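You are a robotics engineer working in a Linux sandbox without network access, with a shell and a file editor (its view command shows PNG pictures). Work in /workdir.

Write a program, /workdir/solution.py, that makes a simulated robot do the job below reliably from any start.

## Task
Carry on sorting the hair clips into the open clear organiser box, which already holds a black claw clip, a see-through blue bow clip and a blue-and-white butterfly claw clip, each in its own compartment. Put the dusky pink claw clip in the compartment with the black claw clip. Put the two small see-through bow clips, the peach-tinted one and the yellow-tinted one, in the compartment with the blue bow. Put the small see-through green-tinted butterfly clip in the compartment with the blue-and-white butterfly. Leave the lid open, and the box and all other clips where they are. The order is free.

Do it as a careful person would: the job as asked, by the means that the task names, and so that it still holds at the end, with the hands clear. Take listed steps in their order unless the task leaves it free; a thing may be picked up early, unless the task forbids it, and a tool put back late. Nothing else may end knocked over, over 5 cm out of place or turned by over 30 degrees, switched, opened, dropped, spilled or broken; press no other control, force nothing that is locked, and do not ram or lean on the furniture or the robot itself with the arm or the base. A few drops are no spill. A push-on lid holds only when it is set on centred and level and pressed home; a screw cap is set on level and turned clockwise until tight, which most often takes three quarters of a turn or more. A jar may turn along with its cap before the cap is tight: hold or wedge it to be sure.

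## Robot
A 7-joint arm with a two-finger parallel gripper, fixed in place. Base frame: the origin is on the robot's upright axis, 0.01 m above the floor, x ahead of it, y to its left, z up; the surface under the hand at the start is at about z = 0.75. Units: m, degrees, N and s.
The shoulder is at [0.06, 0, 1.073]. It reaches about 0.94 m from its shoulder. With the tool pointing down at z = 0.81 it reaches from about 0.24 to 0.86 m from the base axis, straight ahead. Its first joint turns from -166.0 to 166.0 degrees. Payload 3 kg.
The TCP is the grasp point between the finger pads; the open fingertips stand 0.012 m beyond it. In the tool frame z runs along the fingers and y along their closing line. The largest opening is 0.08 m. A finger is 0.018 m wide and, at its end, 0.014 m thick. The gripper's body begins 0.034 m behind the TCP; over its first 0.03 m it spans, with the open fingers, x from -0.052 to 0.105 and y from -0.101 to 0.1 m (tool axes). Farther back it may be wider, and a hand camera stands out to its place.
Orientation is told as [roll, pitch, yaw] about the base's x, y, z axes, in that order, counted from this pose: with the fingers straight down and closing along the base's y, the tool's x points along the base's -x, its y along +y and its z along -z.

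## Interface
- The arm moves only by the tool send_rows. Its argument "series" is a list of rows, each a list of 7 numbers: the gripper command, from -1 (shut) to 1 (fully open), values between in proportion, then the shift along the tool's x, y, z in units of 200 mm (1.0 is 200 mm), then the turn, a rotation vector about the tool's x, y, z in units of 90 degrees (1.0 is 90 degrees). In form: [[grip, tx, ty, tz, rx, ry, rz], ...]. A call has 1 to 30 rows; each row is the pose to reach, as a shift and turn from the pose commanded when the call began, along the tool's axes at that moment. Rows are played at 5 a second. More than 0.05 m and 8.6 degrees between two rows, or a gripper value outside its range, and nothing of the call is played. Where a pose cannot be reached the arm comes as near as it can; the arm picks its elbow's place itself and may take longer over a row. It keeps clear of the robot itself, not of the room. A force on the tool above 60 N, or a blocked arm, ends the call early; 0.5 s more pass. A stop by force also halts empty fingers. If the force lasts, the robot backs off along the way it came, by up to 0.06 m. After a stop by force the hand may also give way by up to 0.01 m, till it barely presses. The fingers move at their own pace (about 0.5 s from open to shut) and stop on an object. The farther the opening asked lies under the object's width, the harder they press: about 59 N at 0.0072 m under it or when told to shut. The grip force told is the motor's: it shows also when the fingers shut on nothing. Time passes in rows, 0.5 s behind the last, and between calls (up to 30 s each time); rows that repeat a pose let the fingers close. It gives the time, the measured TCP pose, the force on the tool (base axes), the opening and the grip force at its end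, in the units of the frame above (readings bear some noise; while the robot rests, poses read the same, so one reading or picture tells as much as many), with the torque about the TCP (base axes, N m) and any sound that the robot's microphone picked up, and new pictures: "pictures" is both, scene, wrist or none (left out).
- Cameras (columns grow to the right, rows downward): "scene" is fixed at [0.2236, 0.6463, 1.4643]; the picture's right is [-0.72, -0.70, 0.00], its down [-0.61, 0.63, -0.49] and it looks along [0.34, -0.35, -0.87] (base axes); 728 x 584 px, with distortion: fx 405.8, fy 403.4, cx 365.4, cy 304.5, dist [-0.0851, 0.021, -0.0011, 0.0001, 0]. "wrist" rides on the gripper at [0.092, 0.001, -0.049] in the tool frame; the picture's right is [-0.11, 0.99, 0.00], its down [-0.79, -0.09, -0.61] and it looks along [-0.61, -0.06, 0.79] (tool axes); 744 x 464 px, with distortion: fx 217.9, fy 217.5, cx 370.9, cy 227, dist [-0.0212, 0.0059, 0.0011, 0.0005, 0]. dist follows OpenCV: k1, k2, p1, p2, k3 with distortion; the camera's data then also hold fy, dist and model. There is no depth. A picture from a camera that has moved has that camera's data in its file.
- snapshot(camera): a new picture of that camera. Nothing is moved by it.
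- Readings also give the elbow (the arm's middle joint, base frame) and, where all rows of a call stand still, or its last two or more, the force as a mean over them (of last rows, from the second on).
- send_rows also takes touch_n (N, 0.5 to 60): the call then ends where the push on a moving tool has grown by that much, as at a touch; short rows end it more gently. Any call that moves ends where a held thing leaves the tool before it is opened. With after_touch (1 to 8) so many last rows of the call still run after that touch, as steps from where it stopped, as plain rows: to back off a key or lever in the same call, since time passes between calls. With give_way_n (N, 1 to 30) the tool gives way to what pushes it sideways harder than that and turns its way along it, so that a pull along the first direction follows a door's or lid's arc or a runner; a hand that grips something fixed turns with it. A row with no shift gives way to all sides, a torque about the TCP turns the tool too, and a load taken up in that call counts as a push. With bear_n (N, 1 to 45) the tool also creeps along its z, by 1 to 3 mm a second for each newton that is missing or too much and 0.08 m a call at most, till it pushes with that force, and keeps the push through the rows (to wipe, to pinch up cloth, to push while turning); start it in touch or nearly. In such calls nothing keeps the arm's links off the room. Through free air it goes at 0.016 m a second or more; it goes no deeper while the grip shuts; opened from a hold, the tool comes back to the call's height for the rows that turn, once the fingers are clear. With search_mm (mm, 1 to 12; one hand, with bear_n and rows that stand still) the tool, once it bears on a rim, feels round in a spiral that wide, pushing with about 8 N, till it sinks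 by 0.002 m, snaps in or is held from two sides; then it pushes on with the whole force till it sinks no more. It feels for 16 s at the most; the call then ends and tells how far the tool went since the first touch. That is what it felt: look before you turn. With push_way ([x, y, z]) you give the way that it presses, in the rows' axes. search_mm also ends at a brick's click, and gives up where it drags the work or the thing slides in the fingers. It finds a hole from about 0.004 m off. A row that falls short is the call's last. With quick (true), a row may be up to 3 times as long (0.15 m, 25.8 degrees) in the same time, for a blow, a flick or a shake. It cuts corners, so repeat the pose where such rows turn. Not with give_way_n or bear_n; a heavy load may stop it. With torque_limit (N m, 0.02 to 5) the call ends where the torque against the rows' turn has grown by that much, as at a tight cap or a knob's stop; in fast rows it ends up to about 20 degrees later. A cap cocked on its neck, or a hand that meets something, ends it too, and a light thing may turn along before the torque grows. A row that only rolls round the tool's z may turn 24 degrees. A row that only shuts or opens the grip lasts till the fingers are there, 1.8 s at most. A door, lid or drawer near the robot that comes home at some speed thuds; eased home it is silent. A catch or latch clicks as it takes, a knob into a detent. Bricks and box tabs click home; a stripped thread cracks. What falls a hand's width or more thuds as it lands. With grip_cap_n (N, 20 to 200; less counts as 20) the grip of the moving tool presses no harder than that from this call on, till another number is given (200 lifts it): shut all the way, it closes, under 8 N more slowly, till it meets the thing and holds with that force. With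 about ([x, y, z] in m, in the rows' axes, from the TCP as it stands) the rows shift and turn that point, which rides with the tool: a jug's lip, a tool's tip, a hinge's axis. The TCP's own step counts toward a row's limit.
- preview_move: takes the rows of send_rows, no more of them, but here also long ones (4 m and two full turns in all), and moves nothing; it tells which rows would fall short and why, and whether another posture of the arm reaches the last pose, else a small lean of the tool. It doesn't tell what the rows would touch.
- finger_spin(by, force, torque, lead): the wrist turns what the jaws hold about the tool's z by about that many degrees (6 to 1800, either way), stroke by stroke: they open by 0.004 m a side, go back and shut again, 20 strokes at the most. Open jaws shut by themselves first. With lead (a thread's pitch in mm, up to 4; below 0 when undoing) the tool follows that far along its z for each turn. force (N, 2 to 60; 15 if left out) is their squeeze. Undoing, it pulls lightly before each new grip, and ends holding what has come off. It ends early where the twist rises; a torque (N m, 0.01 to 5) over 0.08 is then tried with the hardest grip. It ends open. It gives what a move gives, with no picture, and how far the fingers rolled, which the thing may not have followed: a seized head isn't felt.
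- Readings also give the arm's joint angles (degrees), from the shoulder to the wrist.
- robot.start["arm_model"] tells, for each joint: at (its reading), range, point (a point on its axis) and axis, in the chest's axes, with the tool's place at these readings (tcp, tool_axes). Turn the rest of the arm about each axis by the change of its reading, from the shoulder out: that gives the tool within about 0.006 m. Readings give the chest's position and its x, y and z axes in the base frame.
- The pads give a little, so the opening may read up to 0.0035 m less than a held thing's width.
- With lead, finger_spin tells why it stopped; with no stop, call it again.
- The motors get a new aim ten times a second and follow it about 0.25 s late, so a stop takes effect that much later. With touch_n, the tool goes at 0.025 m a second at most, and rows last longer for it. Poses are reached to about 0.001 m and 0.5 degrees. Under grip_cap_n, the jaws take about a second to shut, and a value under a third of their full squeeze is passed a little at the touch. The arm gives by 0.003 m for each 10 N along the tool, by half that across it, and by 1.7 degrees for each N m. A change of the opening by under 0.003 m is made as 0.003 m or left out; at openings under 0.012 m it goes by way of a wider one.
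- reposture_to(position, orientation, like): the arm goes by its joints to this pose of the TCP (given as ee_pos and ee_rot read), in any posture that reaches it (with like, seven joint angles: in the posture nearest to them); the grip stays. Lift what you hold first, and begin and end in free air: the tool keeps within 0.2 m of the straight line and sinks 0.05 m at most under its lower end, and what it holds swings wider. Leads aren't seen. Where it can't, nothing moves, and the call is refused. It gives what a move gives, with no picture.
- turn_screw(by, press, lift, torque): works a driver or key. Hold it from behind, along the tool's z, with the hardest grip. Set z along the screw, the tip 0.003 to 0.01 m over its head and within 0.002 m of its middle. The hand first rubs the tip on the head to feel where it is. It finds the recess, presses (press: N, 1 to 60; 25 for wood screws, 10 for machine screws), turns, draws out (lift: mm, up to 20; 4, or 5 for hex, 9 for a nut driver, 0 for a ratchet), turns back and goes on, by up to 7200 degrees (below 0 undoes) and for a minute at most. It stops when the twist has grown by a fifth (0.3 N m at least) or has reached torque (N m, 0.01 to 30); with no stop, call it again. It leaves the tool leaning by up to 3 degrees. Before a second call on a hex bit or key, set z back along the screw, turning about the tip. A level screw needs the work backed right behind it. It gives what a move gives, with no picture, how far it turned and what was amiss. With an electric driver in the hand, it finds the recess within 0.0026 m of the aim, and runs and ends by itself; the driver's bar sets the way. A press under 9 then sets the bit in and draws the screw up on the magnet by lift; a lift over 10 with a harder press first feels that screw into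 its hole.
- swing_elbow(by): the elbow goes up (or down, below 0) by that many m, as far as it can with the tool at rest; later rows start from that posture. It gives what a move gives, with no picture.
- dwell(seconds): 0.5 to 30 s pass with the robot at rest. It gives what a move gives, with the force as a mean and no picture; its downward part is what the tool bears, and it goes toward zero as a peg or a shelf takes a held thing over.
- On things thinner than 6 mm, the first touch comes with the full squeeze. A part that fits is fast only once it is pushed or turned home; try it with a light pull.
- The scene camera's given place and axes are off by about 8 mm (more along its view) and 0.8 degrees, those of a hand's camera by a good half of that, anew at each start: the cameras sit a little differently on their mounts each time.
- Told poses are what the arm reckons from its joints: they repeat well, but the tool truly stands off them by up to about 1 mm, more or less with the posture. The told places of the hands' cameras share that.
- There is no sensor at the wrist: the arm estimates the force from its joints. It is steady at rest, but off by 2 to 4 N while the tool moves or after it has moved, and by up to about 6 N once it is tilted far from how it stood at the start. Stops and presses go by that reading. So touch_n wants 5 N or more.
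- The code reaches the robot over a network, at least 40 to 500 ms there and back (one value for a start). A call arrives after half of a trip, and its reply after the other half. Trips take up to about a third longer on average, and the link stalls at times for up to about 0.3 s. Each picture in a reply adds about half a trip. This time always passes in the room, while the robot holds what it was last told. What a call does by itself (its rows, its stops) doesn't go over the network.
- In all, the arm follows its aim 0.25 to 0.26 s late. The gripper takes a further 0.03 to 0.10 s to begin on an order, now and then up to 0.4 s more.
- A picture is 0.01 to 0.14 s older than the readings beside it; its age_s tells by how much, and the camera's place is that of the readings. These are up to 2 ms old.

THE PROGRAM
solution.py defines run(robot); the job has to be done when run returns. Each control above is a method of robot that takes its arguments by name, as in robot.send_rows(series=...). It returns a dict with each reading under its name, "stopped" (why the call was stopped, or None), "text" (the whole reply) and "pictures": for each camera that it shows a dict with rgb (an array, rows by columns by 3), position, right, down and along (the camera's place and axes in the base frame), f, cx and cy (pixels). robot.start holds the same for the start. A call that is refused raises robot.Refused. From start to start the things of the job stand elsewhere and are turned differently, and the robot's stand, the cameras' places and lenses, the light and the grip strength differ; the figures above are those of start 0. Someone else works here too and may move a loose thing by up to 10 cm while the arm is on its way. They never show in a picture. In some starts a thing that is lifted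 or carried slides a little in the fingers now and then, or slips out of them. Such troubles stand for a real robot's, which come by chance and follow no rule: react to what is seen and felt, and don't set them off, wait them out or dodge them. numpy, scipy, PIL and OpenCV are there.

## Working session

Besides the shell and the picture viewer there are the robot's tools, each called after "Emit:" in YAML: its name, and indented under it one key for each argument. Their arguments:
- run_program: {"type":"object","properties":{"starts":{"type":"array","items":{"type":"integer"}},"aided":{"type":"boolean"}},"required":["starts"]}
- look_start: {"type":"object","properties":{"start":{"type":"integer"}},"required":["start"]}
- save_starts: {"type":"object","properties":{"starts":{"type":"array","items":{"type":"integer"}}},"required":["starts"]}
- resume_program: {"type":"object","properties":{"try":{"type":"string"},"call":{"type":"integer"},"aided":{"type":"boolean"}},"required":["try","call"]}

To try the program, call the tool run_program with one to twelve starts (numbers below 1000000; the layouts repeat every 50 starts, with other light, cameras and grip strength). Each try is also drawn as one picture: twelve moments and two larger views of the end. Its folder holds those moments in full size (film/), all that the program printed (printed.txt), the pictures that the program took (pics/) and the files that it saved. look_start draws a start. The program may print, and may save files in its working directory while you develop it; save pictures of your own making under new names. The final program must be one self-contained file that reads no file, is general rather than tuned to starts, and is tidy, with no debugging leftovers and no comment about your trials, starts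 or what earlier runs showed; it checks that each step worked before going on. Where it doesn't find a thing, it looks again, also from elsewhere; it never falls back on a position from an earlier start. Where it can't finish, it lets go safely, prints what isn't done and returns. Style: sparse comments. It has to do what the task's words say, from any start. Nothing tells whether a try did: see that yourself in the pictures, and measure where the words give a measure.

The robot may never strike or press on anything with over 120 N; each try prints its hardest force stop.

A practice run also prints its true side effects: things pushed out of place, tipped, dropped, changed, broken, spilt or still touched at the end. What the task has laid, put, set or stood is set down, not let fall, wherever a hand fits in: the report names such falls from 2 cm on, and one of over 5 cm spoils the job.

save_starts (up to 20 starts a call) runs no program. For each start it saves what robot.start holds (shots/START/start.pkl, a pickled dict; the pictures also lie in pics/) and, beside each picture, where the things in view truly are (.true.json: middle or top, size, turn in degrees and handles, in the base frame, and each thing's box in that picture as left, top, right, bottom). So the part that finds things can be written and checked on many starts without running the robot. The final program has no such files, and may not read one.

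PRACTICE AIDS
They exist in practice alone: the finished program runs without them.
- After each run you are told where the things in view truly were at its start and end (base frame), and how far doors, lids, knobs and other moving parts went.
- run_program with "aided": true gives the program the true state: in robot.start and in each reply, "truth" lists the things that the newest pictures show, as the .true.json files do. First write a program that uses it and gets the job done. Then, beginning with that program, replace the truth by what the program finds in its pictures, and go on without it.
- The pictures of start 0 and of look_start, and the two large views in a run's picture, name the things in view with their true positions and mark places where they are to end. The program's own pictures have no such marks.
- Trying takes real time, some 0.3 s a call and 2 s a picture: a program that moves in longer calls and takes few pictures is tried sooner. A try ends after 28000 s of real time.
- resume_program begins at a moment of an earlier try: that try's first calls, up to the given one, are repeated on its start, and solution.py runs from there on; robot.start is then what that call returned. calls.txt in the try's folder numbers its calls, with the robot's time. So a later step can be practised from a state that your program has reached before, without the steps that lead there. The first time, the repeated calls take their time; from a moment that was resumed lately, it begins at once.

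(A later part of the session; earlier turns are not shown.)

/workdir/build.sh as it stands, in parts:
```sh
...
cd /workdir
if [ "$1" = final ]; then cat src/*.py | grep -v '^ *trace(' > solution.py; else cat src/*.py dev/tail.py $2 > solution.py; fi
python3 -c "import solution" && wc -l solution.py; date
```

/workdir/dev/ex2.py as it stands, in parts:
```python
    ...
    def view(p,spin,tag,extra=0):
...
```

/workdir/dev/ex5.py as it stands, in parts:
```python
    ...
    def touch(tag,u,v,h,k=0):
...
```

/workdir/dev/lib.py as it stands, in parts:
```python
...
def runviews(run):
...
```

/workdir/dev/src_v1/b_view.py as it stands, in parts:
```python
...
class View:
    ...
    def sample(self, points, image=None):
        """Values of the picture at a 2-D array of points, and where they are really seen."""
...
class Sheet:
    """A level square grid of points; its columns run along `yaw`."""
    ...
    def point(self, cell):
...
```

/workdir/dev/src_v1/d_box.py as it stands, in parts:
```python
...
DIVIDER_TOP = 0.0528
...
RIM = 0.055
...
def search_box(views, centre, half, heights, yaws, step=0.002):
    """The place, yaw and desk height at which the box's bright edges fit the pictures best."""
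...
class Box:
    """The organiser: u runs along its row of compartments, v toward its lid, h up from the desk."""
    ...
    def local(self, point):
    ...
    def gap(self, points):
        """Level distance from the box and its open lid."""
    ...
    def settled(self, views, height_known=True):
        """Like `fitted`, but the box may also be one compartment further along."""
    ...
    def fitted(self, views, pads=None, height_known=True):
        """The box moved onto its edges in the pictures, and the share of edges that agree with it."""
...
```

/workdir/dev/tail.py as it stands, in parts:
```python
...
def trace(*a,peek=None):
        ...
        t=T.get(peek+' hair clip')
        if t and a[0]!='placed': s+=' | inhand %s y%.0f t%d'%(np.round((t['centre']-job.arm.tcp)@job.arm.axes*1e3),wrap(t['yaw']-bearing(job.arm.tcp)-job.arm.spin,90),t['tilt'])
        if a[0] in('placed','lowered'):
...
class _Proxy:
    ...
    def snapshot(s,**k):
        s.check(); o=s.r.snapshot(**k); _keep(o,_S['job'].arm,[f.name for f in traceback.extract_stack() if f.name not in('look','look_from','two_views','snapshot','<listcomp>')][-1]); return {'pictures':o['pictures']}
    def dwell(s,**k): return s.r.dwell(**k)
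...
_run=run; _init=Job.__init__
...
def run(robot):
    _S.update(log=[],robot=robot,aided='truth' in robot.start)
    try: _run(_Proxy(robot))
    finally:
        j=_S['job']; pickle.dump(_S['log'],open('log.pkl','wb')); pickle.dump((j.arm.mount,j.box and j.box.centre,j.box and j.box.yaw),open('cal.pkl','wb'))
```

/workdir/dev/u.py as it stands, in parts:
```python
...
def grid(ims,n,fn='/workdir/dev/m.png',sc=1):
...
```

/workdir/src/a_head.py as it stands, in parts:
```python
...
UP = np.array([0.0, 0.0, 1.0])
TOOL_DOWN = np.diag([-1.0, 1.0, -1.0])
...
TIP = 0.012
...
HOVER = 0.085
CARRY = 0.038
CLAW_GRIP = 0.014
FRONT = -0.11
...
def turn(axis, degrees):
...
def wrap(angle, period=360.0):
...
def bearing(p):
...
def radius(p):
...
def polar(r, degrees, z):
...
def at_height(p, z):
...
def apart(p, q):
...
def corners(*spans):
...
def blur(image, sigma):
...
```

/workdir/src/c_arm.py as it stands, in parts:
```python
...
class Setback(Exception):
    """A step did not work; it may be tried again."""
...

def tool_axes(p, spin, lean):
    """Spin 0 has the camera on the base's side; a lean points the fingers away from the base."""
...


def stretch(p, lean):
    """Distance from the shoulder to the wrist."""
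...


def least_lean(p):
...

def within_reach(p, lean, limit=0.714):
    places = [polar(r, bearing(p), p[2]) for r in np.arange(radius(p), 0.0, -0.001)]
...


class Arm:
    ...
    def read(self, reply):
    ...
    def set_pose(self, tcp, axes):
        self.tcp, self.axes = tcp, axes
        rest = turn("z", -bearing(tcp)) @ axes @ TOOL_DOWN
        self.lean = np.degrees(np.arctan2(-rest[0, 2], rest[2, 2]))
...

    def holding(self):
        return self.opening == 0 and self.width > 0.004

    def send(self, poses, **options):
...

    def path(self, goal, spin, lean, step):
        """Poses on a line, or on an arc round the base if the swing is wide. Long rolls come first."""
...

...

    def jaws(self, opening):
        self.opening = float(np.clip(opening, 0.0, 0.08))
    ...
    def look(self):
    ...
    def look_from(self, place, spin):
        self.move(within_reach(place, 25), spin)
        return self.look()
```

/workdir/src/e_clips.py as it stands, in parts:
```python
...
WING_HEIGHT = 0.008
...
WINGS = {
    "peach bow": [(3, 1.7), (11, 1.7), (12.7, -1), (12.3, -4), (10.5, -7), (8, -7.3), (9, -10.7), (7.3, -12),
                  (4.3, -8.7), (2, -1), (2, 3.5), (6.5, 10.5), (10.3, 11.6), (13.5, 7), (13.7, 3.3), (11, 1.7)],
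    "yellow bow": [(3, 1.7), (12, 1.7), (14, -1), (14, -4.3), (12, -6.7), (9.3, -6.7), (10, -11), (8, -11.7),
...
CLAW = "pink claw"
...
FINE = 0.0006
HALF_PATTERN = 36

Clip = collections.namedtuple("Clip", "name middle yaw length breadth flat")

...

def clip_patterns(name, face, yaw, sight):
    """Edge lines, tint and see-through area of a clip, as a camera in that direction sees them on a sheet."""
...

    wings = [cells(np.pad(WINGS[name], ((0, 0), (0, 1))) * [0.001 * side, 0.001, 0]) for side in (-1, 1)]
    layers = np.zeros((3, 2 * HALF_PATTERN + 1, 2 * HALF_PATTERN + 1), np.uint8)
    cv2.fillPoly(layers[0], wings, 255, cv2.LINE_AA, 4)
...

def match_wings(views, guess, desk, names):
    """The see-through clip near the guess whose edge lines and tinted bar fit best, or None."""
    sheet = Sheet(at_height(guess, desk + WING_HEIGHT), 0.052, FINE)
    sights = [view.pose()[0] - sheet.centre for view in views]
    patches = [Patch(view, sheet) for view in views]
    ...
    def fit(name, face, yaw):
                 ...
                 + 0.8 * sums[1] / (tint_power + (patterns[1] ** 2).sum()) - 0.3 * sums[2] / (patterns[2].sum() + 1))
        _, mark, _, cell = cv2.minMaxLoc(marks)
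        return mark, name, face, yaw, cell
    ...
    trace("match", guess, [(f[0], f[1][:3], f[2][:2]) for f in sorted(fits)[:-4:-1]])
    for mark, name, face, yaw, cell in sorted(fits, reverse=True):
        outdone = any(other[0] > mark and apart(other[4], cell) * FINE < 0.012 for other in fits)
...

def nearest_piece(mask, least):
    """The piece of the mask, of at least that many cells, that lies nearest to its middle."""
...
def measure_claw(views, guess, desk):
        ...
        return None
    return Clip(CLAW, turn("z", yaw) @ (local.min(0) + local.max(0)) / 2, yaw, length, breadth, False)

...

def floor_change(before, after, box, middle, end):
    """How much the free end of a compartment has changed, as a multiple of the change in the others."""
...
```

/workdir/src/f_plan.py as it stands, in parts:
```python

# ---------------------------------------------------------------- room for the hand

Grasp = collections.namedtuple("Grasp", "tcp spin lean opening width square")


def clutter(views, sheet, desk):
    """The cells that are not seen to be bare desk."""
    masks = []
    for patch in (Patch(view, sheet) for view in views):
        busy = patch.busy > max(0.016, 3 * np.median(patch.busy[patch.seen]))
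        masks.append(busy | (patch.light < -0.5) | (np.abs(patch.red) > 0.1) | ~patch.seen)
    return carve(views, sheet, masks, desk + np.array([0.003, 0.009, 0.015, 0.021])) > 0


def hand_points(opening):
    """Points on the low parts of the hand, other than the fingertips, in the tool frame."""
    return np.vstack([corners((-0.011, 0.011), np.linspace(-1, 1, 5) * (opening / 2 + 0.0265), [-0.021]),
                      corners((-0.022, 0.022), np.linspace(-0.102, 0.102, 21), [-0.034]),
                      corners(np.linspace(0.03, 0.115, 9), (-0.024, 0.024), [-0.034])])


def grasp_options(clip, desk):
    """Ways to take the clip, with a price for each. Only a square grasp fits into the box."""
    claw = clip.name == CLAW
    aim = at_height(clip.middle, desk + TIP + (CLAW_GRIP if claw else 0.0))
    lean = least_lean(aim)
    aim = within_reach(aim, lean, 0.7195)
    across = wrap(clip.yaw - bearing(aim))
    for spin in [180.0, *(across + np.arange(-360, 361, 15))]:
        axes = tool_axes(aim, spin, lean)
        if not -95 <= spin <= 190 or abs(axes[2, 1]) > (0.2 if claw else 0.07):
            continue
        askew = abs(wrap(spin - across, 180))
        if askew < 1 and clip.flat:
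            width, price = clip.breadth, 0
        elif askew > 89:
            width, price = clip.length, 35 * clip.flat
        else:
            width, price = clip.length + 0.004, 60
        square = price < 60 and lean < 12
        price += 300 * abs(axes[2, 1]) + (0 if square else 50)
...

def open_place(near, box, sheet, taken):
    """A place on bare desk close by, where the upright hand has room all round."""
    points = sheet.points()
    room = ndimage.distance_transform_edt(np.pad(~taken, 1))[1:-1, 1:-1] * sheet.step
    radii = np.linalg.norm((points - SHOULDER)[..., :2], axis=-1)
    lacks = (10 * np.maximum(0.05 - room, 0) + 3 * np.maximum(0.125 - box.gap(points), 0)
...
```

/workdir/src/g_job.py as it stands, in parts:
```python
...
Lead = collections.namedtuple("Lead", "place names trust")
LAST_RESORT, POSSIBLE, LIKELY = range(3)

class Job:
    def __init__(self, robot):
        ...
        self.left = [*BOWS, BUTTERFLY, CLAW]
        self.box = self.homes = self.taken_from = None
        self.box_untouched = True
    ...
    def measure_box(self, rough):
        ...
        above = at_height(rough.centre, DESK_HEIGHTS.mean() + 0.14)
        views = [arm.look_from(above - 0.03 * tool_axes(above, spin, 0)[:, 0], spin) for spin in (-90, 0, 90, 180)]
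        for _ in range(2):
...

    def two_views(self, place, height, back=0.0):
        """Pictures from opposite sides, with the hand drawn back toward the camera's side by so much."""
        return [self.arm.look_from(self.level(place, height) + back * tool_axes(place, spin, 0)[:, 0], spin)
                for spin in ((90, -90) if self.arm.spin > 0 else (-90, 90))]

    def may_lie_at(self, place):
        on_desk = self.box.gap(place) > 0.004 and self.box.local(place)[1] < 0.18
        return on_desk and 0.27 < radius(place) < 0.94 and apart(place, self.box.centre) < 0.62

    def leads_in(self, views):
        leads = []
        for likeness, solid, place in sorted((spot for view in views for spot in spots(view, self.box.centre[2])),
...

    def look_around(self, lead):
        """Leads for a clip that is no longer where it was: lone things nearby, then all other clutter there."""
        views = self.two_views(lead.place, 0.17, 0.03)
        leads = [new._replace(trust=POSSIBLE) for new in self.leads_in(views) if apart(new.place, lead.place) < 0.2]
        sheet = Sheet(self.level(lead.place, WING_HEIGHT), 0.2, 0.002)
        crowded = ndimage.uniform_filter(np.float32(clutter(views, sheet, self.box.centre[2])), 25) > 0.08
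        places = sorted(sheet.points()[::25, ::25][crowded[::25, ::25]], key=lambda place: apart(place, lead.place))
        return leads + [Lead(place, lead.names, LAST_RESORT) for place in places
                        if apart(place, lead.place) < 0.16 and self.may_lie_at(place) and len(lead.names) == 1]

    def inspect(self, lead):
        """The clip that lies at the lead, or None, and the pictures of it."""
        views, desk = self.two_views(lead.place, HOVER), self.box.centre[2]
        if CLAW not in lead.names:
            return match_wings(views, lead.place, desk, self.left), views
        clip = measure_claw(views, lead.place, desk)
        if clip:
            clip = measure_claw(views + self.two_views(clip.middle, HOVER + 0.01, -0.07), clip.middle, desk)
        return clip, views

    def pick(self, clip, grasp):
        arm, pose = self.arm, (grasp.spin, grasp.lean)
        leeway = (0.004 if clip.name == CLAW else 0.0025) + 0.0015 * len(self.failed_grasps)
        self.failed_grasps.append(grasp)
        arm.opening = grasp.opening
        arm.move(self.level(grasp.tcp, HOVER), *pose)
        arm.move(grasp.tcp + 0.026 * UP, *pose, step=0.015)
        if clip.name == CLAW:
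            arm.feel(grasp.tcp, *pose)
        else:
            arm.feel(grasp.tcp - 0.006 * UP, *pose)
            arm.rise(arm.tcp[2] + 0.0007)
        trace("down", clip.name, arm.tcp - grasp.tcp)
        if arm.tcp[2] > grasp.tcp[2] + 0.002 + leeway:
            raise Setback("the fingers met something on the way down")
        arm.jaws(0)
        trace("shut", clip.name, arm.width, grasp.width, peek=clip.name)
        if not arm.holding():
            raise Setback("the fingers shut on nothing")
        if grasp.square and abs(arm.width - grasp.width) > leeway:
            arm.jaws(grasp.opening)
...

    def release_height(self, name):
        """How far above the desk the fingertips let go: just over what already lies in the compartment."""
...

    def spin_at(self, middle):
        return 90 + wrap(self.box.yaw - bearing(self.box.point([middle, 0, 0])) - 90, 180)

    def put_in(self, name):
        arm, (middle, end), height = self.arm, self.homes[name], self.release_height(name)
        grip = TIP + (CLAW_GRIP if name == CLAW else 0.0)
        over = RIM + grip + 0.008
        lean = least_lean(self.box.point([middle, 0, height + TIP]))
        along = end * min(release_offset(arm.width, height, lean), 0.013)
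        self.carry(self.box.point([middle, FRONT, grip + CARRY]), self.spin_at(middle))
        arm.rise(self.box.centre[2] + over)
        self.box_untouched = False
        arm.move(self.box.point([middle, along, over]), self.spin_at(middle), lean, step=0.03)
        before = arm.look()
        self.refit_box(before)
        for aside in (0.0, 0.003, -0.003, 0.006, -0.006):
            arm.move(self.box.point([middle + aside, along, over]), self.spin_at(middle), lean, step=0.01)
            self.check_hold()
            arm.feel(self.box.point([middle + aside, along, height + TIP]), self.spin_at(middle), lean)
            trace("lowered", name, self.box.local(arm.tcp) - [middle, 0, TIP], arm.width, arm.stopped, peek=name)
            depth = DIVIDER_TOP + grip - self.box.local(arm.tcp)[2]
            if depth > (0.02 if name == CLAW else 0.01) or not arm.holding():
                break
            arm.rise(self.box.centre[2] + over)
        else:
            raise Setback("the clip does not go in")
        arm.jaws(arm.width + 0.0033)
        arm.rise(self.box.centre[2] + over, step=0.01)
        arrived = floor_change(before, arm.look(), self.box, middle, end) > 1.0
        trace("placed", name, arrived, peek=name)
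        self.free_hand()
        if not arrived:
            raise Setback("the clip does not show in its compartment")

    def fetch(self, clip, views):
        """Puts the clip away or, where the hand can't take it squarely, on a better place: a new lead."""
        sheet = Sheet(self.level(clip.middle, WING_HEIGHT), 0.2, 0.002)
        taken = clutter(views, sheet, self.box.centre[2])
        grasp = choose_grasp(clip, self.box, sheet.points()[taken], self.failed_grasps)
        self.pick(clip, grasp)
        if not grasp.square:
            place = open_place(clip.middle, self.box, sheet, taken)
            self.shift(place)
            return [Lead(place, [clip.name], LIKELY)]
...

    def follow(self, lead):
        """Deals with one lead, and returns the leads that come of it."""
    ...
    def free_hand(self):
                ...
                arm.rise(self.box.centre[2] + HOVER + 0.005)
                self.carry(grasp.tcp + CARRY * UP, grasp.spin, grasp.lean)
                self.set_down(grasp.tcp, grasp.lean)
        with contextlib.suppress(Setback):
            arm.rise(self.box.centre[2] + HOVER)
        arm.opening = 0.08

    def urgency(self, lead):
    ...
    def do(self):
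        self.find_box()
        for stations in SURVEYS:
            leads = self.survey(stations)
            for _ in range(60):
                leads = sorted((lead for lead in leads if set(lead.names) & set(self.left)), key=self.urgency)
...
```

```bash
cd /workdir && python3 - <<'E'
s=open('src/c_arm.py').read()
a=s.index('def tool_axes'); b=s.index('def stretch')
s=s[:a]+'''def tool_axes(p, spin, lean=0.0, side=0.0):
    """Spin 0 has the camera on the base's side; a lean points the fingers away from the base."""
    return turn("z", bearing(p)) @ turn("YXZ", (-lean, side, spin)) @ TOOL_DOWN


def tool_angles(p, axes):
    pitch, side, spin = Rotation.from_matrix(turn("z", -bearing(p)) @ axes @ TOOL_DOWN).as_euler("YXZ", degrees=True)
    return np.array([45 + wrap(spin - 45), -pitch, side])


def headroom(angles):
    """How much lower the open fingers may hang when the hand leans like this."""
    return 0.07 * np.sin(np.radians(np.hypot(angles[1], angles[2])))


'''+s[b:]
s=s.replace('''def within_reach(''','''def upright(p, spin):
    return np.array([spin, least_lean(p), 0.0])


def within_reach(''')
a=s.index('        self.tcp, self.axes = tcp, axes\n'); b=s.index('    def holding')
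s=s[:a]+'''        self.tcp, self.axes, self.angles = tcp, axes, tool_angles(tcp, axes)

'''+s[b:]
a=s.index('    def path('); b=s.index('    def jaws')
s=s[:a]+'''    def path(self, goal, angles, step):
        """Poses on a line, or on an arc round the base if the swing is wide. Long rolls come first."""
        spin, lean, side = angles - self.angles
        swing, tilt = abs(bearing(goal) - bearing(self.tcp)), np.hypot(lean, side)
        count = int(max(np.linalg.norm(goal - self.tcp) / step, (swing + tilt) / 3.0)) + 1
        rolls = int(max(0.0, abs(spin) + swing + tilt - 7.2 * count) / 22)
        roll = 22 * np.sign(spin)
        poses = [(self.tcp, self.axes @ turn("z", -roll * (k + 1))) for k in range(rolls)]
        count = max(count, int((abs(spin - roll * rolls) + swing + tilt) / 7.2) + 1)
        if swing > 40:
            ends = [(radius(p), bearing(p), p[2]) for p in (self.tcp, goal)]
            places = [polar(*state) for state in np.linspace(*ends, count + 1)]
        else:
            places = np.linspace(self.tcp, goal, count + 1)
        turns = np.linspace(self.angles + [roll * rolls, 0, 0], angles, count + 1)
        return poses + [(p, tool_axes(p, *turned)) for p, turned in zip(places[1:], turns[1:])]

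    def move(self, goal, angles, step=0.04, **options):
        for _ in range(5):
            poses = self.path(goal, angles, step)
            self.send(poses[:30], **options)
            if self.stopped or len(poses) <= 30:
                break
        if self.stopped and not options:
            raise Setback(self.stopped)

    def feel(self, goal, angles):
        """Goes slowly toward the goal, as far as the first touch."""
        self.move(goal, angles, step=0.002, touch_n=5.5)

    def rise(self, z, step=0.02):
        if z > self.tcp[2]:
            self.move(at_height(self.tcp, z), self.angles, step)

'''+s[b:]
s=s.replace('''        self.move(within_reach(place, 25), spin)
''','''        place = within_reach(place, 25)
        place = place + UP * headroom(upright(place, spin))
        self.move(place, upright(place, spin))
''')
open('src/c_arm.py','w').write(s)

s=open('src/e_clips.py').read()
s=s.replace('"name middle yaw length breadth flat"','"name middle yaw outline flat"')
s=s.replace('''def clip_patterns(''','''def wing_edges(name):
    return [np.pad(WINGS[name], ((0, 0), (0, 1))) * [0.001 * side, 0.001, 0] for side in (-1, 1)]


def clip_patterns(''').replace('''    wings = [cells(np.pad(WINGS[name], ((0, 0), (0, 1))) * [0.001 * side, 0.001, 0]) for side in (-1, 1)]
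''','''    wings = [cells(edge) for edge in wing_edges(name)]
''')
s=s.replace('''def match_wings(views, guess, desk, names):
    """The see-through clip near the guess whose edge lines and tinted bar fit best, or None."""
    sheet = Sheet(at_height(guess, desk + WING_HEIGHT), 0.052, FINE)
''','''def match_wings(views, guess, desk, names, within):
    """The see-through clip near the guess whose edge lines and tinted bar fit best, and by how much it passes."""
    sheet = Sheet(at_height(guess, desk + WING_HEIGHT), 0.052, FINE)
    middles = sheet.points()[HALF_PATTERN:-HALF_PATTERN, HALF_PATTERN:-HALF_PATTERN]
    near = np.uint8(np.linalg.norm(middles - sheet.centre, axis=-1) < within)
''').replace('cv2.minMaxLoc(marks)','cv2.minMaxLoc(marks, near)')
a=s.index('    for mark, name, face, yaw, cell in sorted(fits'); b=s.index('def nearest_piece')
s=s[:a]+'''
    def margin(this):
        outdone = any(other[0] > this[0] + 0.02 and apart(other[4], this[4]) * FINE < 0.012 for other in fits)
        return this[0] - PASS_MARKS[this[1]] - 0.1 * outdone - (this[1] not in names)

    _, name, face, yaw, cell = best = max(fits, key=margin)
    middle = sheet.point(np.add(cell, HALF_PATTERN))
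    edges = [np.linspace(edge[:-1], edge[1:], 5).reshape(-1, 3) for edge in [*wing_edges(name), BAR]]
    outline = middle + np.vstack(edges) @ turn("xz", (FACES[face][0], yaw)).T
    return Clip(name, middle, yaw, outline, face != "tilted"), margin(best)


'''+s[b:]
s=s.replace("yaw, length, breadth, False)","yaw, outline, False)")
a=s.index('def floor_change')
s=s[:a]+'''def difference(before, after, sheet):
    """How much fine detail has changed between two pictures from the same place."""
    (old, seen), (new, still_seen) = (view.sample(sheet.points()) for view in (before, after))
    change = (np.log(new + 8) - np.log(old + 8)) * (seen & still_seen)[..., None]
    return np.sqrt(blur(((blur(change, 1.2) - blur(change, 6)) ** 2).sum(-1), 5))


def has_arrived(before, after, box, middle, end):
    """Whether something new shows in the free end of the compartment."""
    sheet = Sheet(box.point([middle, 0.016 * end, 0.008]), 0.05, 0.001, box.yaw)
    trace("change", difference(before, after, sheet)[26:75, 42:59].max())
    return difference(before, after, sheet)[26:75, 42:59].max() > 0.07


def new_things(views_before, views_after, centre):
    """Places that have changed as seen from every side, the plainest first."""
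    sheet = Sheet(centre, 0.16, 0.001)
    change = blur(np.min([difference(*pair, sheet) for pair in zip(views_before, views_after)], axis=0), 4)
    peaks = (change == ndimage.maximum_filter(change, 25)) & (change > 1.5 * np.median(change[change > 0]))
    trace("new things", np.median(change), np.sort(change[peaks])[::-1][:6])
    return sheet.points()[peaks][np.argsort(-change[peaks])]
'''
open('src/e_clips.py','w').write(s)

s=open('src/f_plan.py').read()
b=s.index('def open_place')
s='''
# ---------------------------------------------------------------- room for the hand

Grasp = collections.namedtuple("Grasp", "tcp angles opening width square")


def clutter(views, sheet, desk):
    """For each cell: 0 on bare desk, else how bad a touch is. Flat clips look dark or faint, and don't tip."""
    patches = [Patch(view, sheet) for view in views]
    faint = [p.busy > max(0.016, 3 * np.median(p.busy[p.seen])) for p in patches]
    dark = [p.light < -0.5 for p in patches]
    bold = [((np.hypot(p.red, 0.7 * p.blue) > 0.06) & (p.light > -0.7)) | (p.light > 0.18) for p in patches]
    return np.max([weight * (carve(views, sheet, [mask | ~p.seen for mask, p in zip(masks, patches)],
                                   desk + np.arange(0.003, 0.016, 0.003)) > 0)
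                   for weight, masks in ((0.12, faint), (0.3, dark), (1.0, bold))], axis=0).astype(np.float32)


def hand_is_clear(tcp, axes, box):
    """Whether the low parts of the hand, other than the fingertips, keep off the desk and the box."""
    shanks = corners((-0.011, 0.011), np.linspace(-0.05, 0.05, 5), [-0.021])
    body = corners((-0.025, 0.025), np.linspace(-0.102, 0.102, 21), [-0.034])
    camera = corners(np.linspace(0.03, 0.115, 9), (-0.024, 0.024), [-0.034])
    tips = tcp + corners((-0.009, 0.009), (-0.036, 0.036), [TIP]) @ axes.T
    hand = tcp + np.vstack([shanks, body, camera]) @ axes.T
    heights = box.local(hand)[:, 2]
    return heights.min() > 0.018 and box.gap(np.vstack([hand[heights < RIM + 0.002], tips])).min() > 0.001


def hand_poses(clip, box):
    """For each closing direction: how far it is from across the clip, and the most upright pose with room."""
    aim = at_height(clip.middle, box.centre[2] + TIP + (CLAW_GRIP if clip.name == CLAW else 0.0))
    lean = least_lean(aim)
    aim = within_reach(aim, lean, 0.7195)
    for yaw in [bearing(aim) + 180, *(clip.yaw + np.arange(0, 360, 10))]:
        for nod in sorted(range(-45, 46, 3), key=abs):
            axes = turn("ZY", (yaw, nod)) @ TOOL_DOWN
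            angles = tool_angles(aim, axes)
            tcp = aim - UP * ((corners((-0.009, 0.009), [0], [TIP]) @ axes[2]).min() + TIP)
            reached = -95 <= angles[0] <= 195 and -0.5 < angles[1] - lean * (lean > 0) + 21 * (lean == 0)
            easy = angles[1] < max(lean + 4, 22) and abs(angles[2]) < (11 if lean else 22)
            if reached and easy and hand_is_clear(tcp, axes, box):
                yield abs(wrap(yaw - clip.yaw, 180)), yaw, tcp, angles
                break


def grasp_options(clip, box):
    """Ways to take the clip, each with a price and the cells its fingers sweep. Only square ones fit the box."""
    for askew, yaw, tcp, angles in hand_poses(clip, box):
        level, tilt = turn("z", yaw), np.hypot(*angles[1:])
        x, y, _ = ((clip.outline - tcp) @ level).T
        for offset in (0.0,) if least_lean(tcp) else (0.0, 0.003, -0.003, 0.006, -0.006):
            between = y[np.abs(x - offset - np.clip(x.mean(), -0.01, 0.01)) < 0.011]
            if len(between) < len(y) / 6:
                continue
            width = np.ptp(between) + 0.0005
            price = 0 if askew < 1 and clip.flat else 35 * clip.flat if askew > 89 else 60
            square = price < 60 and tilt < 13 and offset == 0
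            price += tilt + 8000 * abs(offset) + 50 * (not square)
            place = tcp + level @ [offset, (between.min() + between.max()) / 2, 0]
            for room, more in ((0.014, 0), (0.007, 20), (0.004, 50)):
                sweep = np.outer([-1, 1], np.linspace(width / 2, (width + room) / 2 + 0.015, 12)).ravel()
                swept = place + corners(np.linspace(-0.009, 0.009, 10), sweep, [0]) @ level.T
                yield price + more, Grasp(place, angles, width + room, width, square), swept


def choose_grasp(clip, box, views, failed):
    """The best grasp, and how close its fingers come to other things."""
    sheet = Sheet(at_height(clip.middle, box.centre[2] + WING_HEIGHT), 0.09, 0.001)
    others = np.ones((sheet.size,) * 2, np.uint8)
    cv2.fillConvexPoly(others, cv2.convexHull(np.int32(np.round(sheet.cell(clip.outline)))), 0)
    away = ndimage.distance_transform_edt(others) - (5 if clip.name == CLAW else 0)
    harm = clutter(views, sheet, box.centre[2])
    harm = blur(harm * (away > np.where(harm > 0.2, 2, 7)), 1.5)
    choices = []
    for price, grasp, swept in grasp_options(clip, box):
        touched = ndimage.map_coordinates(harm, sheet.cell(swept).T[::-1], order=1)
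        price += 400 * touched.max() + 300 * touched.mean() + abs(grasp.angles[0] - 60) / 100
        price += 60 * sum(apart(grasp.tcp, old.tcp) < 0.008 and abs(wrap(grasp.angles[0] - old.angles[0], 180)) < 12
                          for old in failed)
        choices.append((price, grasp, touched.max()))
    if not choices:
        raise Setback("no room for the hand at the " + clip.name)
    trace("grasp", [(round(p), np.round(g.angles).tolist(), g.opening, g.square, t) for p, g, t in sorted(choices, key=lambda c: c[0])[:1]])
    return min(choices, key=lambda choice: choice[0])[1:]


'''+s[b:]
s=s.replace('''            reached = -95 <= angles[0] <= 195 and -0.5 < angles[1] - lean * (lean > 0) + 21 * (lean == 0)
            easy = angles[1] < max(lean + 4, 22) and abs(angles[2]) < (11 if lean else 22)
            if reached and easy and hand_is_clear(tcp, axes, box):''','''            if (lowest < angles).all() and (angles < highest).all() and hand_is_clear(tcp, axes, box):''')
s=s.replace('''    for yaw in [bearing(aim) + 180''','''    lowest, highest = ([-95, lean - 1, -11], [195, max(lean + 4, 22), 11]) if lean else ([-95, -22, -22], [195, 22, 22])
    for yaw in [bearing(aim) + 180''')
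s=s.replace('''def open_place(near, box, sheet, taken):''','''def open_place(near, box, views):''').replace('''    points = sheet.points()
    room = ndimage.distance_transform_edt(np.pad(~taken, 1))[1:-1, 1:-1] * sheet.step
''','''    sheet = Sheet(at_height(near, box.centre[2] + WING_HEIGHT), 0.25, 0.002)
    points = sheet.points()
    taken = ndimage.binary_opening(clutter(views, sheet, box.centre[2]) > 0, border_value=1)
    room = ndimage.distance_transform_edt(np.pad(~taken, 1))[1:-1, 1:-1] * sheet.step
''')
open('src/f_plan.py','w').write(s)

s=open('src/g_job.py').read()
s=s.replace('''LAST_RESORT, POSSIBLE, LIKELY = range(3)''','''LAST_RESORT, POSSIBLE, LIKELY, NEW_THING = range(4)''')
s=s.replace('''self.box = self.homes = self.taken_from = None''','''self.box = self.homes = self.pile_views = self.taken_from = None''')
s=s.replace("tool_axes(above, spin, 0)","tool_axes(above, spin)")
a=s.index('    def two_views'); b=s.index('    def leads_in')
s=s[:a]+'''    def two_views(self, place, height, back=0.0):
        """Pictures from opposite sides, with the hand drawn back toward the camera's side by so much."""
        views = {spin: self.arm.look_from(self.level(place, height) + back * tool_axes(place, spin)[:, 0], spin)
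                 for spin in ((90, -90) if self.arm.angles[0] > 0 else (-90, 90))}
        return [views[90], views[-90]]

    def may_lie_at(self, place):
        on_desk = self.box.gap(place) > 0.002 and self.box.local(place)[:2].max() < 0.18
        return on_desk and 0.27 < radius(place) < 0.94 and apart(place, self.box.centre) < 0.57

'''+s[b:]
a=s.index('    def look_around'); b=s.index('    def release_height')
s=s[:a]+'''    def look_around(self, lead):
        """Leads for a clip that is no longer where it was: new things in the pile, lone things, any clutter."""
        leads, small = [], len(lead.names) == 1 and CLAW not in lead.names
        if len(lead.names) == 1 and apart(lead.place, self.pile) < 0.2:
            places = new_things(self.pile_views, self.two_views(self.pile, 0.13, 0.03), self.pile)
            places = [place for place in places if self.may_lie_at(place)]
            leads += [Lead(place, lead.names, POSSIBLE) for place in places[:2]]
            doubtful = [Lead(place, lead.names, NEW_THING) for place in places[:1] if small]
        else:
            doubtful = []
        views = self.two_views(lead.place, 0.17, 0.03)
        leads += [new._replace(trust=POSSIBLE) for new in self.leads_in(views) if apart(new.place, lead.place) < 0.2]
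        sheet = Sheet(self.level(lead.place, WING_HEIGHT), 0.2, 0.002)
        crowded = ndimage.uniform_filter(np.float32(clutter(views, sheet, self.box.centre[2]) > 0), 25) > 0.08
        places = sorted(sheet.points()[::25, ::25][crowded[::25, ::25]], key=lambda place: apart(place, lead.place))
        return leads + doubtful + [Lead(place, lead.names, LAST_RESORT) for place in places
                                   if apart(place, lead.place) < 0.14 and self.may_lie_at(place) and len(lead.names) == 1]

    def inspect(self, lead):
        """The clip that lies at the lead, or None, and the pictures of it."""
        views, desk = self.two_views(lead.place, HOVER), self.box.centre[2]
        if CLAW in lead.names:
            clip = measure_claw(views, lead.place, desk)
            if clip:
                views += self.views_from_above(clip.middle)
                clip = measure_claw(views, clip.middle, desk)
            return clip, views
        if lead.trust == NEW_THING:
            clip, margin = max((match_wings(views, lead.place, desk + raised, lead.names, 0.014)
                                for raised in (0.0, 0.003, 0.006, 0.009)), key=lambda match: match[1])
            return clip if margin > -0.1 else None, views
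        clip, margin = match_wings(views, lead.place, desk, self.left, 0.04)
        return clip if margin > 0 else None, views

    def views_from_above(self, place):
        return self.two_views(place, HOVER + 0.01, -0.06)

    def pick(self, clip, grasp):
        arm = self.arm
        leeway = (0.004 if clip.name == CLAW else 0.0025) + 0.0015 * len(self.failed_grasps)
        self.failed_grasps.append(grasp)
        arm.opening = grasp.opening
        arm.move(self.level(grasp.tcp, HOVER + headroom(grasp.angles) / 2), grasp.angles)
        arm.move(grasp.tcp + 0.026 * UP, grasp.angles, step=0.015)
        if clip.name == CLAW:
            arm.feel(grasp.tcp, grasp.angles)
        else:
            arm.feel(grasp.tcp - 0.006 * UP, grasp.angles)
            arm.rise(arm.tcp[2] + 0.0007)
        trace("down", clip.name, arm.tcp - grasp.tcp)
        if arm.tcp[2] > grasp.tcp[2] + 0.002 + leeway:
            raise Setback("the fingers met something on the way down")
        arm.jaws(0)
        trace("shut", clip.name, arm.width, grasp.width, peek=clip.name)
        if not arm.holding():
            raise Setback("the fingers shut on nothing")
        if grasp.square and abs(arm.width - grasp.width) > leeway or arm.width > grasp.width + 0.002 + leeway:
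            arm.jaws(grasp.opening)
            raise Setback("the clip does not sit right in the fingers")
        self.taken_from = grasp._replace(tcp=arm.tcp)
        arm.rise(grasp.tcp[2] + CARRY, step=0.01)
        self.check_hold()

    def check_hold(self):
        if not self.arm.holding():
            raise Setback("the clip has slipped out")

    def carry(self, goal, angles):
        """Keeps low and passes in front of the box, so that nothing can fall into a wrong compartment."""
        arm = self.arm
        for place, spin in ((arm.tcp, arm.angles[0]), (goal, angles[0])):
            u, v, h = self.box.local(place)
            if v > FRONT + 0.005:
                corner = self.box.point([1.1 * u, FRONT, h])
                arm.move(corner, upright(corner, spin), step=0.03)
        arm.move(goal, angles, step=0.03)
        self.check_hold()

    def lift_clear(self):
        self.arm.rise(self.box.centre[2] + HOVER + min(headroom(self.arm.angles), 0.03))
        self.arm.opening = 0.08

    def set_down(self, place, angles):
        """A clip that was taken up with another lean hangs lower at one end, so it is let go higher."""
        arm, grasp = self.arm, self.taken_from
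        dip = 0.024 * np.sin(np.radians(abs(grasp.angles[1] - angles[1])))
        arm.feel(at_height(place, grasp.tcp[2] + 0.002 + dip), angles)
        trace("set down", arm.tcp - grasp.tcp, arm.width, arm.stopped)
        arm.jaws(max(arm.width, grasp.width) + 0.01)
        self.lift_clear()

    def shift(self, place):
        angles = np.minimum(self.taken_from.angles, [360, 25, 90])
        self.arm.move(at_height(place, self.arm.tcp[2]), angles, step=0.015)
        self.set_down(place, angles)

    def refit_box(self, view):
        """Follows the box if it has been nudged; a poor fit counts for little."""
        old = self.box
        box, share = old.fitted([view], height_known=False)
        trace("refit", old.local(box.centre), box.yaw - old.yaw, share)
        if share < 0.4:
            views = [self.arm.look_from(old.point([0, FRONT / 2, 0.16]), spin) for spin in (0, 90)]
            found = search_box(views, old.centre, 0.25, old.centre[2:], old.yaw + np.arange(-30, 31, 1.5))
            box, share = Box(*found).settled(views)
            if share < 0.45:
                raise Setback("the box is not where it was")
        weight = 1.0 if share > 0.8 or apart(box.centre, old.centre) > 0.004 else 0.3
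        self.box = Box(self.level(old.centre + weight * (box.centre - old.centre), 0),
                       old.yaw + weight * (box.yaw - old.yaw))

'''+s[b:]
a=s.index('    def spin_at'); b=s.index('    def follow')
s=s[:a]+'''    def put_in(self, name):
        arm, (middle, end), height = self.arm, self.homes[name], self.release_height(name)
        grip = TIP + (CLAW_GRIP if name == CLAW else 0.0)
        over = RIM + grip + 0.008
        lean = least_lean(self.box.point([middle, 0, height + TIP]))
        along = end * min(release_offset(arm.width, height, lean), 0.013)

        def pose(aside, v, h):
            place = self.box.point([middle + aside, v, h])
            return place, np.array([90 + wrap(self.box.yaw - bearing(place) - 90, 180), lean, 0.0])

        self.carry(*pose(0, FRONT, grip + CARRY))
        arm.rise(self.box.centre[2] + over)
        self.box_untouched = False
        arm.move(*pose(0, along, over), step=0.03)
        before = arm.look()
        self.refit_box(before)
        for aside in (0.0, 0.003, -0.003, 0.006, -0.006):
            arm.move(*pose(aside, along, over), step=0.01)
            self.check_hold()
            arm.feel(*pose(aside, along, height + TIP))
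            trace("lowered", name, self.box.local(arm.tcp) - [middle, 0, TIP], arm.width, arm.stopped, peek=name)
            depth = DIVIDER_TOP + grip - self.box.local(arm.tcp)[2]
            if depth > (0.02 if name == CLAW else 0.01) or not arm.holding():
                break
            arm.rise(self.box.centre[2] + over)
        else:
            raise Setback("the clip does not go in")
        arm.jaws(arm.width + 0.0033)
        arm.rise(self.box.centre[2] + over, step=0.01)
        after = arm.look()
        trace("placed", name, peek=name)
        self.lift_clear()
        if not has_arrived(before, after, self.box, middle, end):
            raise Setback("the clip does not show in its compartment")
        self.left.remove(name)
        self.refit_box(after)

    def fetch(self, clip, views):
        """Puts the clip away or, where the hand can't take it squarely, on a better place: a new lead."""
        grasp, closeness = choose_grasp(clip, self.box, views, self.failed_grasps)
        if closeness > 0.05 and len(views) == 2:
            grasp, _ = choose_grasp(clip, self.box, views + self.views_from_above(clip.middle), self.failed_grasps)
        if grasp.square:
            self.pick(clip, grasp)
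            self.put_in(clip.name)
            self.failed_grasps.clear()
            return []
        place = open_place(clip.middle, self.box, self.two_views(clip.middle, 0.2, 0.05))
        self.pick(clip, grasp)
        self.shift(place)
        self.failed_grasps.pop()
        return [Lead(place, [clip.name], LIKELY)]

'''+s[b:]
s=s.replace('''                self.carry(grasp.tcp + CARRY * UP, grasp.spin, grasp.lean)
                self.set_down(grasp.tcp, grasp.lean)
        with contextlib.suppress(Setback):
            arm.rise(self.box.centre[2] + HOVER)
        arm.opening = 0.08
''','''                self.carry(grasp.tcp + CARRY * UP, grasp.angles)
                self.set_down(grasp.tcp, grasp.angles)
        with contextlib.suppress(Setback):
            self.lift_clear()
''')
s=s.replace('''        self.find_box()
        for stations''','''        self.find_box()
        self.pile = self.box.point([0.01, FRONT - 0.025, WING_HEIGHT])
        self.pile_views = self.two_views(self.pile, 0.13, 0.03)
        for stations''').replace("self.homes = self.pile_views =","self.homes = self.pile = self.pile_views =")
open('src/g_job.py','w').write(s)
s=open('dev/tail.py').read().replace('job.arm.spin','job.arm.angles[0]').replace("'two_views',","'two_views','<dictcomp>',")
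s=s.replace("    try: _run(_Proxy(robot))\n","    try: _run(_Proxy(robot))\n    except Exception: print('CRASH',''.join(traceback.format_exc().splitlines(True)[-7:]))\n")
open('dev/tail.py','w').write(s)
E
./build.sh dev
cd dev && cat > t28.py <<'E'
from lib import *
import lib,time
ims=[]
cases=[(a.split(':')[0],int(a.split(':')[1]),int((a+':2').split(':')[2])) for a in sys.argv[1:]]
for run,k,n in cases:
    l,V,b=runviews(run); vs=V[k:k+n]; z=b.centre[2]; t0=time.time()
    lib.trace=lambda *a:None
    c,m=max((match_wings(vs[:2],vs[0].tcp,z+r,WINGS,.04) for r in(0,.003)),key=lambda a:a[1]); t0=time.time()
    g,cl=choose_grasp(c,b,vs,[]); print(c.name,c.flat,round(c.middle[2]-z,3),round(m,2),np.round(g.angles),g.square,round(float(cl),2),round(time.time()-t0,1))
    sheet=Sheet(at_height(c.middle,z+WING_HEIGHT),.09,.001); taken=clutter(vs,sheet,z)
    s=Sheet(sheet.centre,.06,.0003); M=cv2.resize(taken[30:151,30:151],(s.size,s.size),interpolation=cv2.INTER_NEAREST)
    im=np.ascontiguousarray(vs[-1].sample(s.points())[0][...,::-1]*1.3)
    for th,col in((.05,(0,255,0)),(.2,(255,255,0)),(.5,(0,255,255))): cv2.drawContours(im,cv2.findContours(np.uint8(M>th),cv2.RETR_LIST,1)[0],-1,col,1)
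    for side in(-1,1):
        P=g.tcp+corners((-.009,.009),side*(g.opening/2+np.array([0,.015])),[TIP])@tool_axes(g.tcp,*g.angles).T
        cv2.polylines(im,[cv2.convexHull(np.int32(s.cell(P)))],True,(0,0,255),1)
    ims.append(im)
grid(ims,4)
E
python3 t28.py 015_start62:55 015_start62:61 015_start13:65 015_start22:82 013_start13:42 014_start60:26 014_start60:49 013_start13:25
```

```text
1138 solution.py
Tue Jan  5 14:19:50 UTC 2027
peach bow True 0.011 0.15 [ 1. -0.  0.] False 0.3 0.1
green butterfly True 0.011 0.08 [-10.   6.  -1.] True 0.12 0.1
green butterfly True 0.008 0.15 [173.  18.  -2.] False 0.0 0.1
green butterfly True 0.008 0.35 [-67.  -0.   0.] False 0.0 0.1
yellow bow True 0.011 0.06 [39. -0.  0.] True 0.09 0.1
peach bow True 0.008 0.16 [67. -0.  0.] True 0.0 0.1
green butterfly False 0.008 0.01 [76. -0.  0.] True 0.0 0.1
yellow bow True 0.008 0.31 [182.  45.   2.] False 0.0 0.1
```

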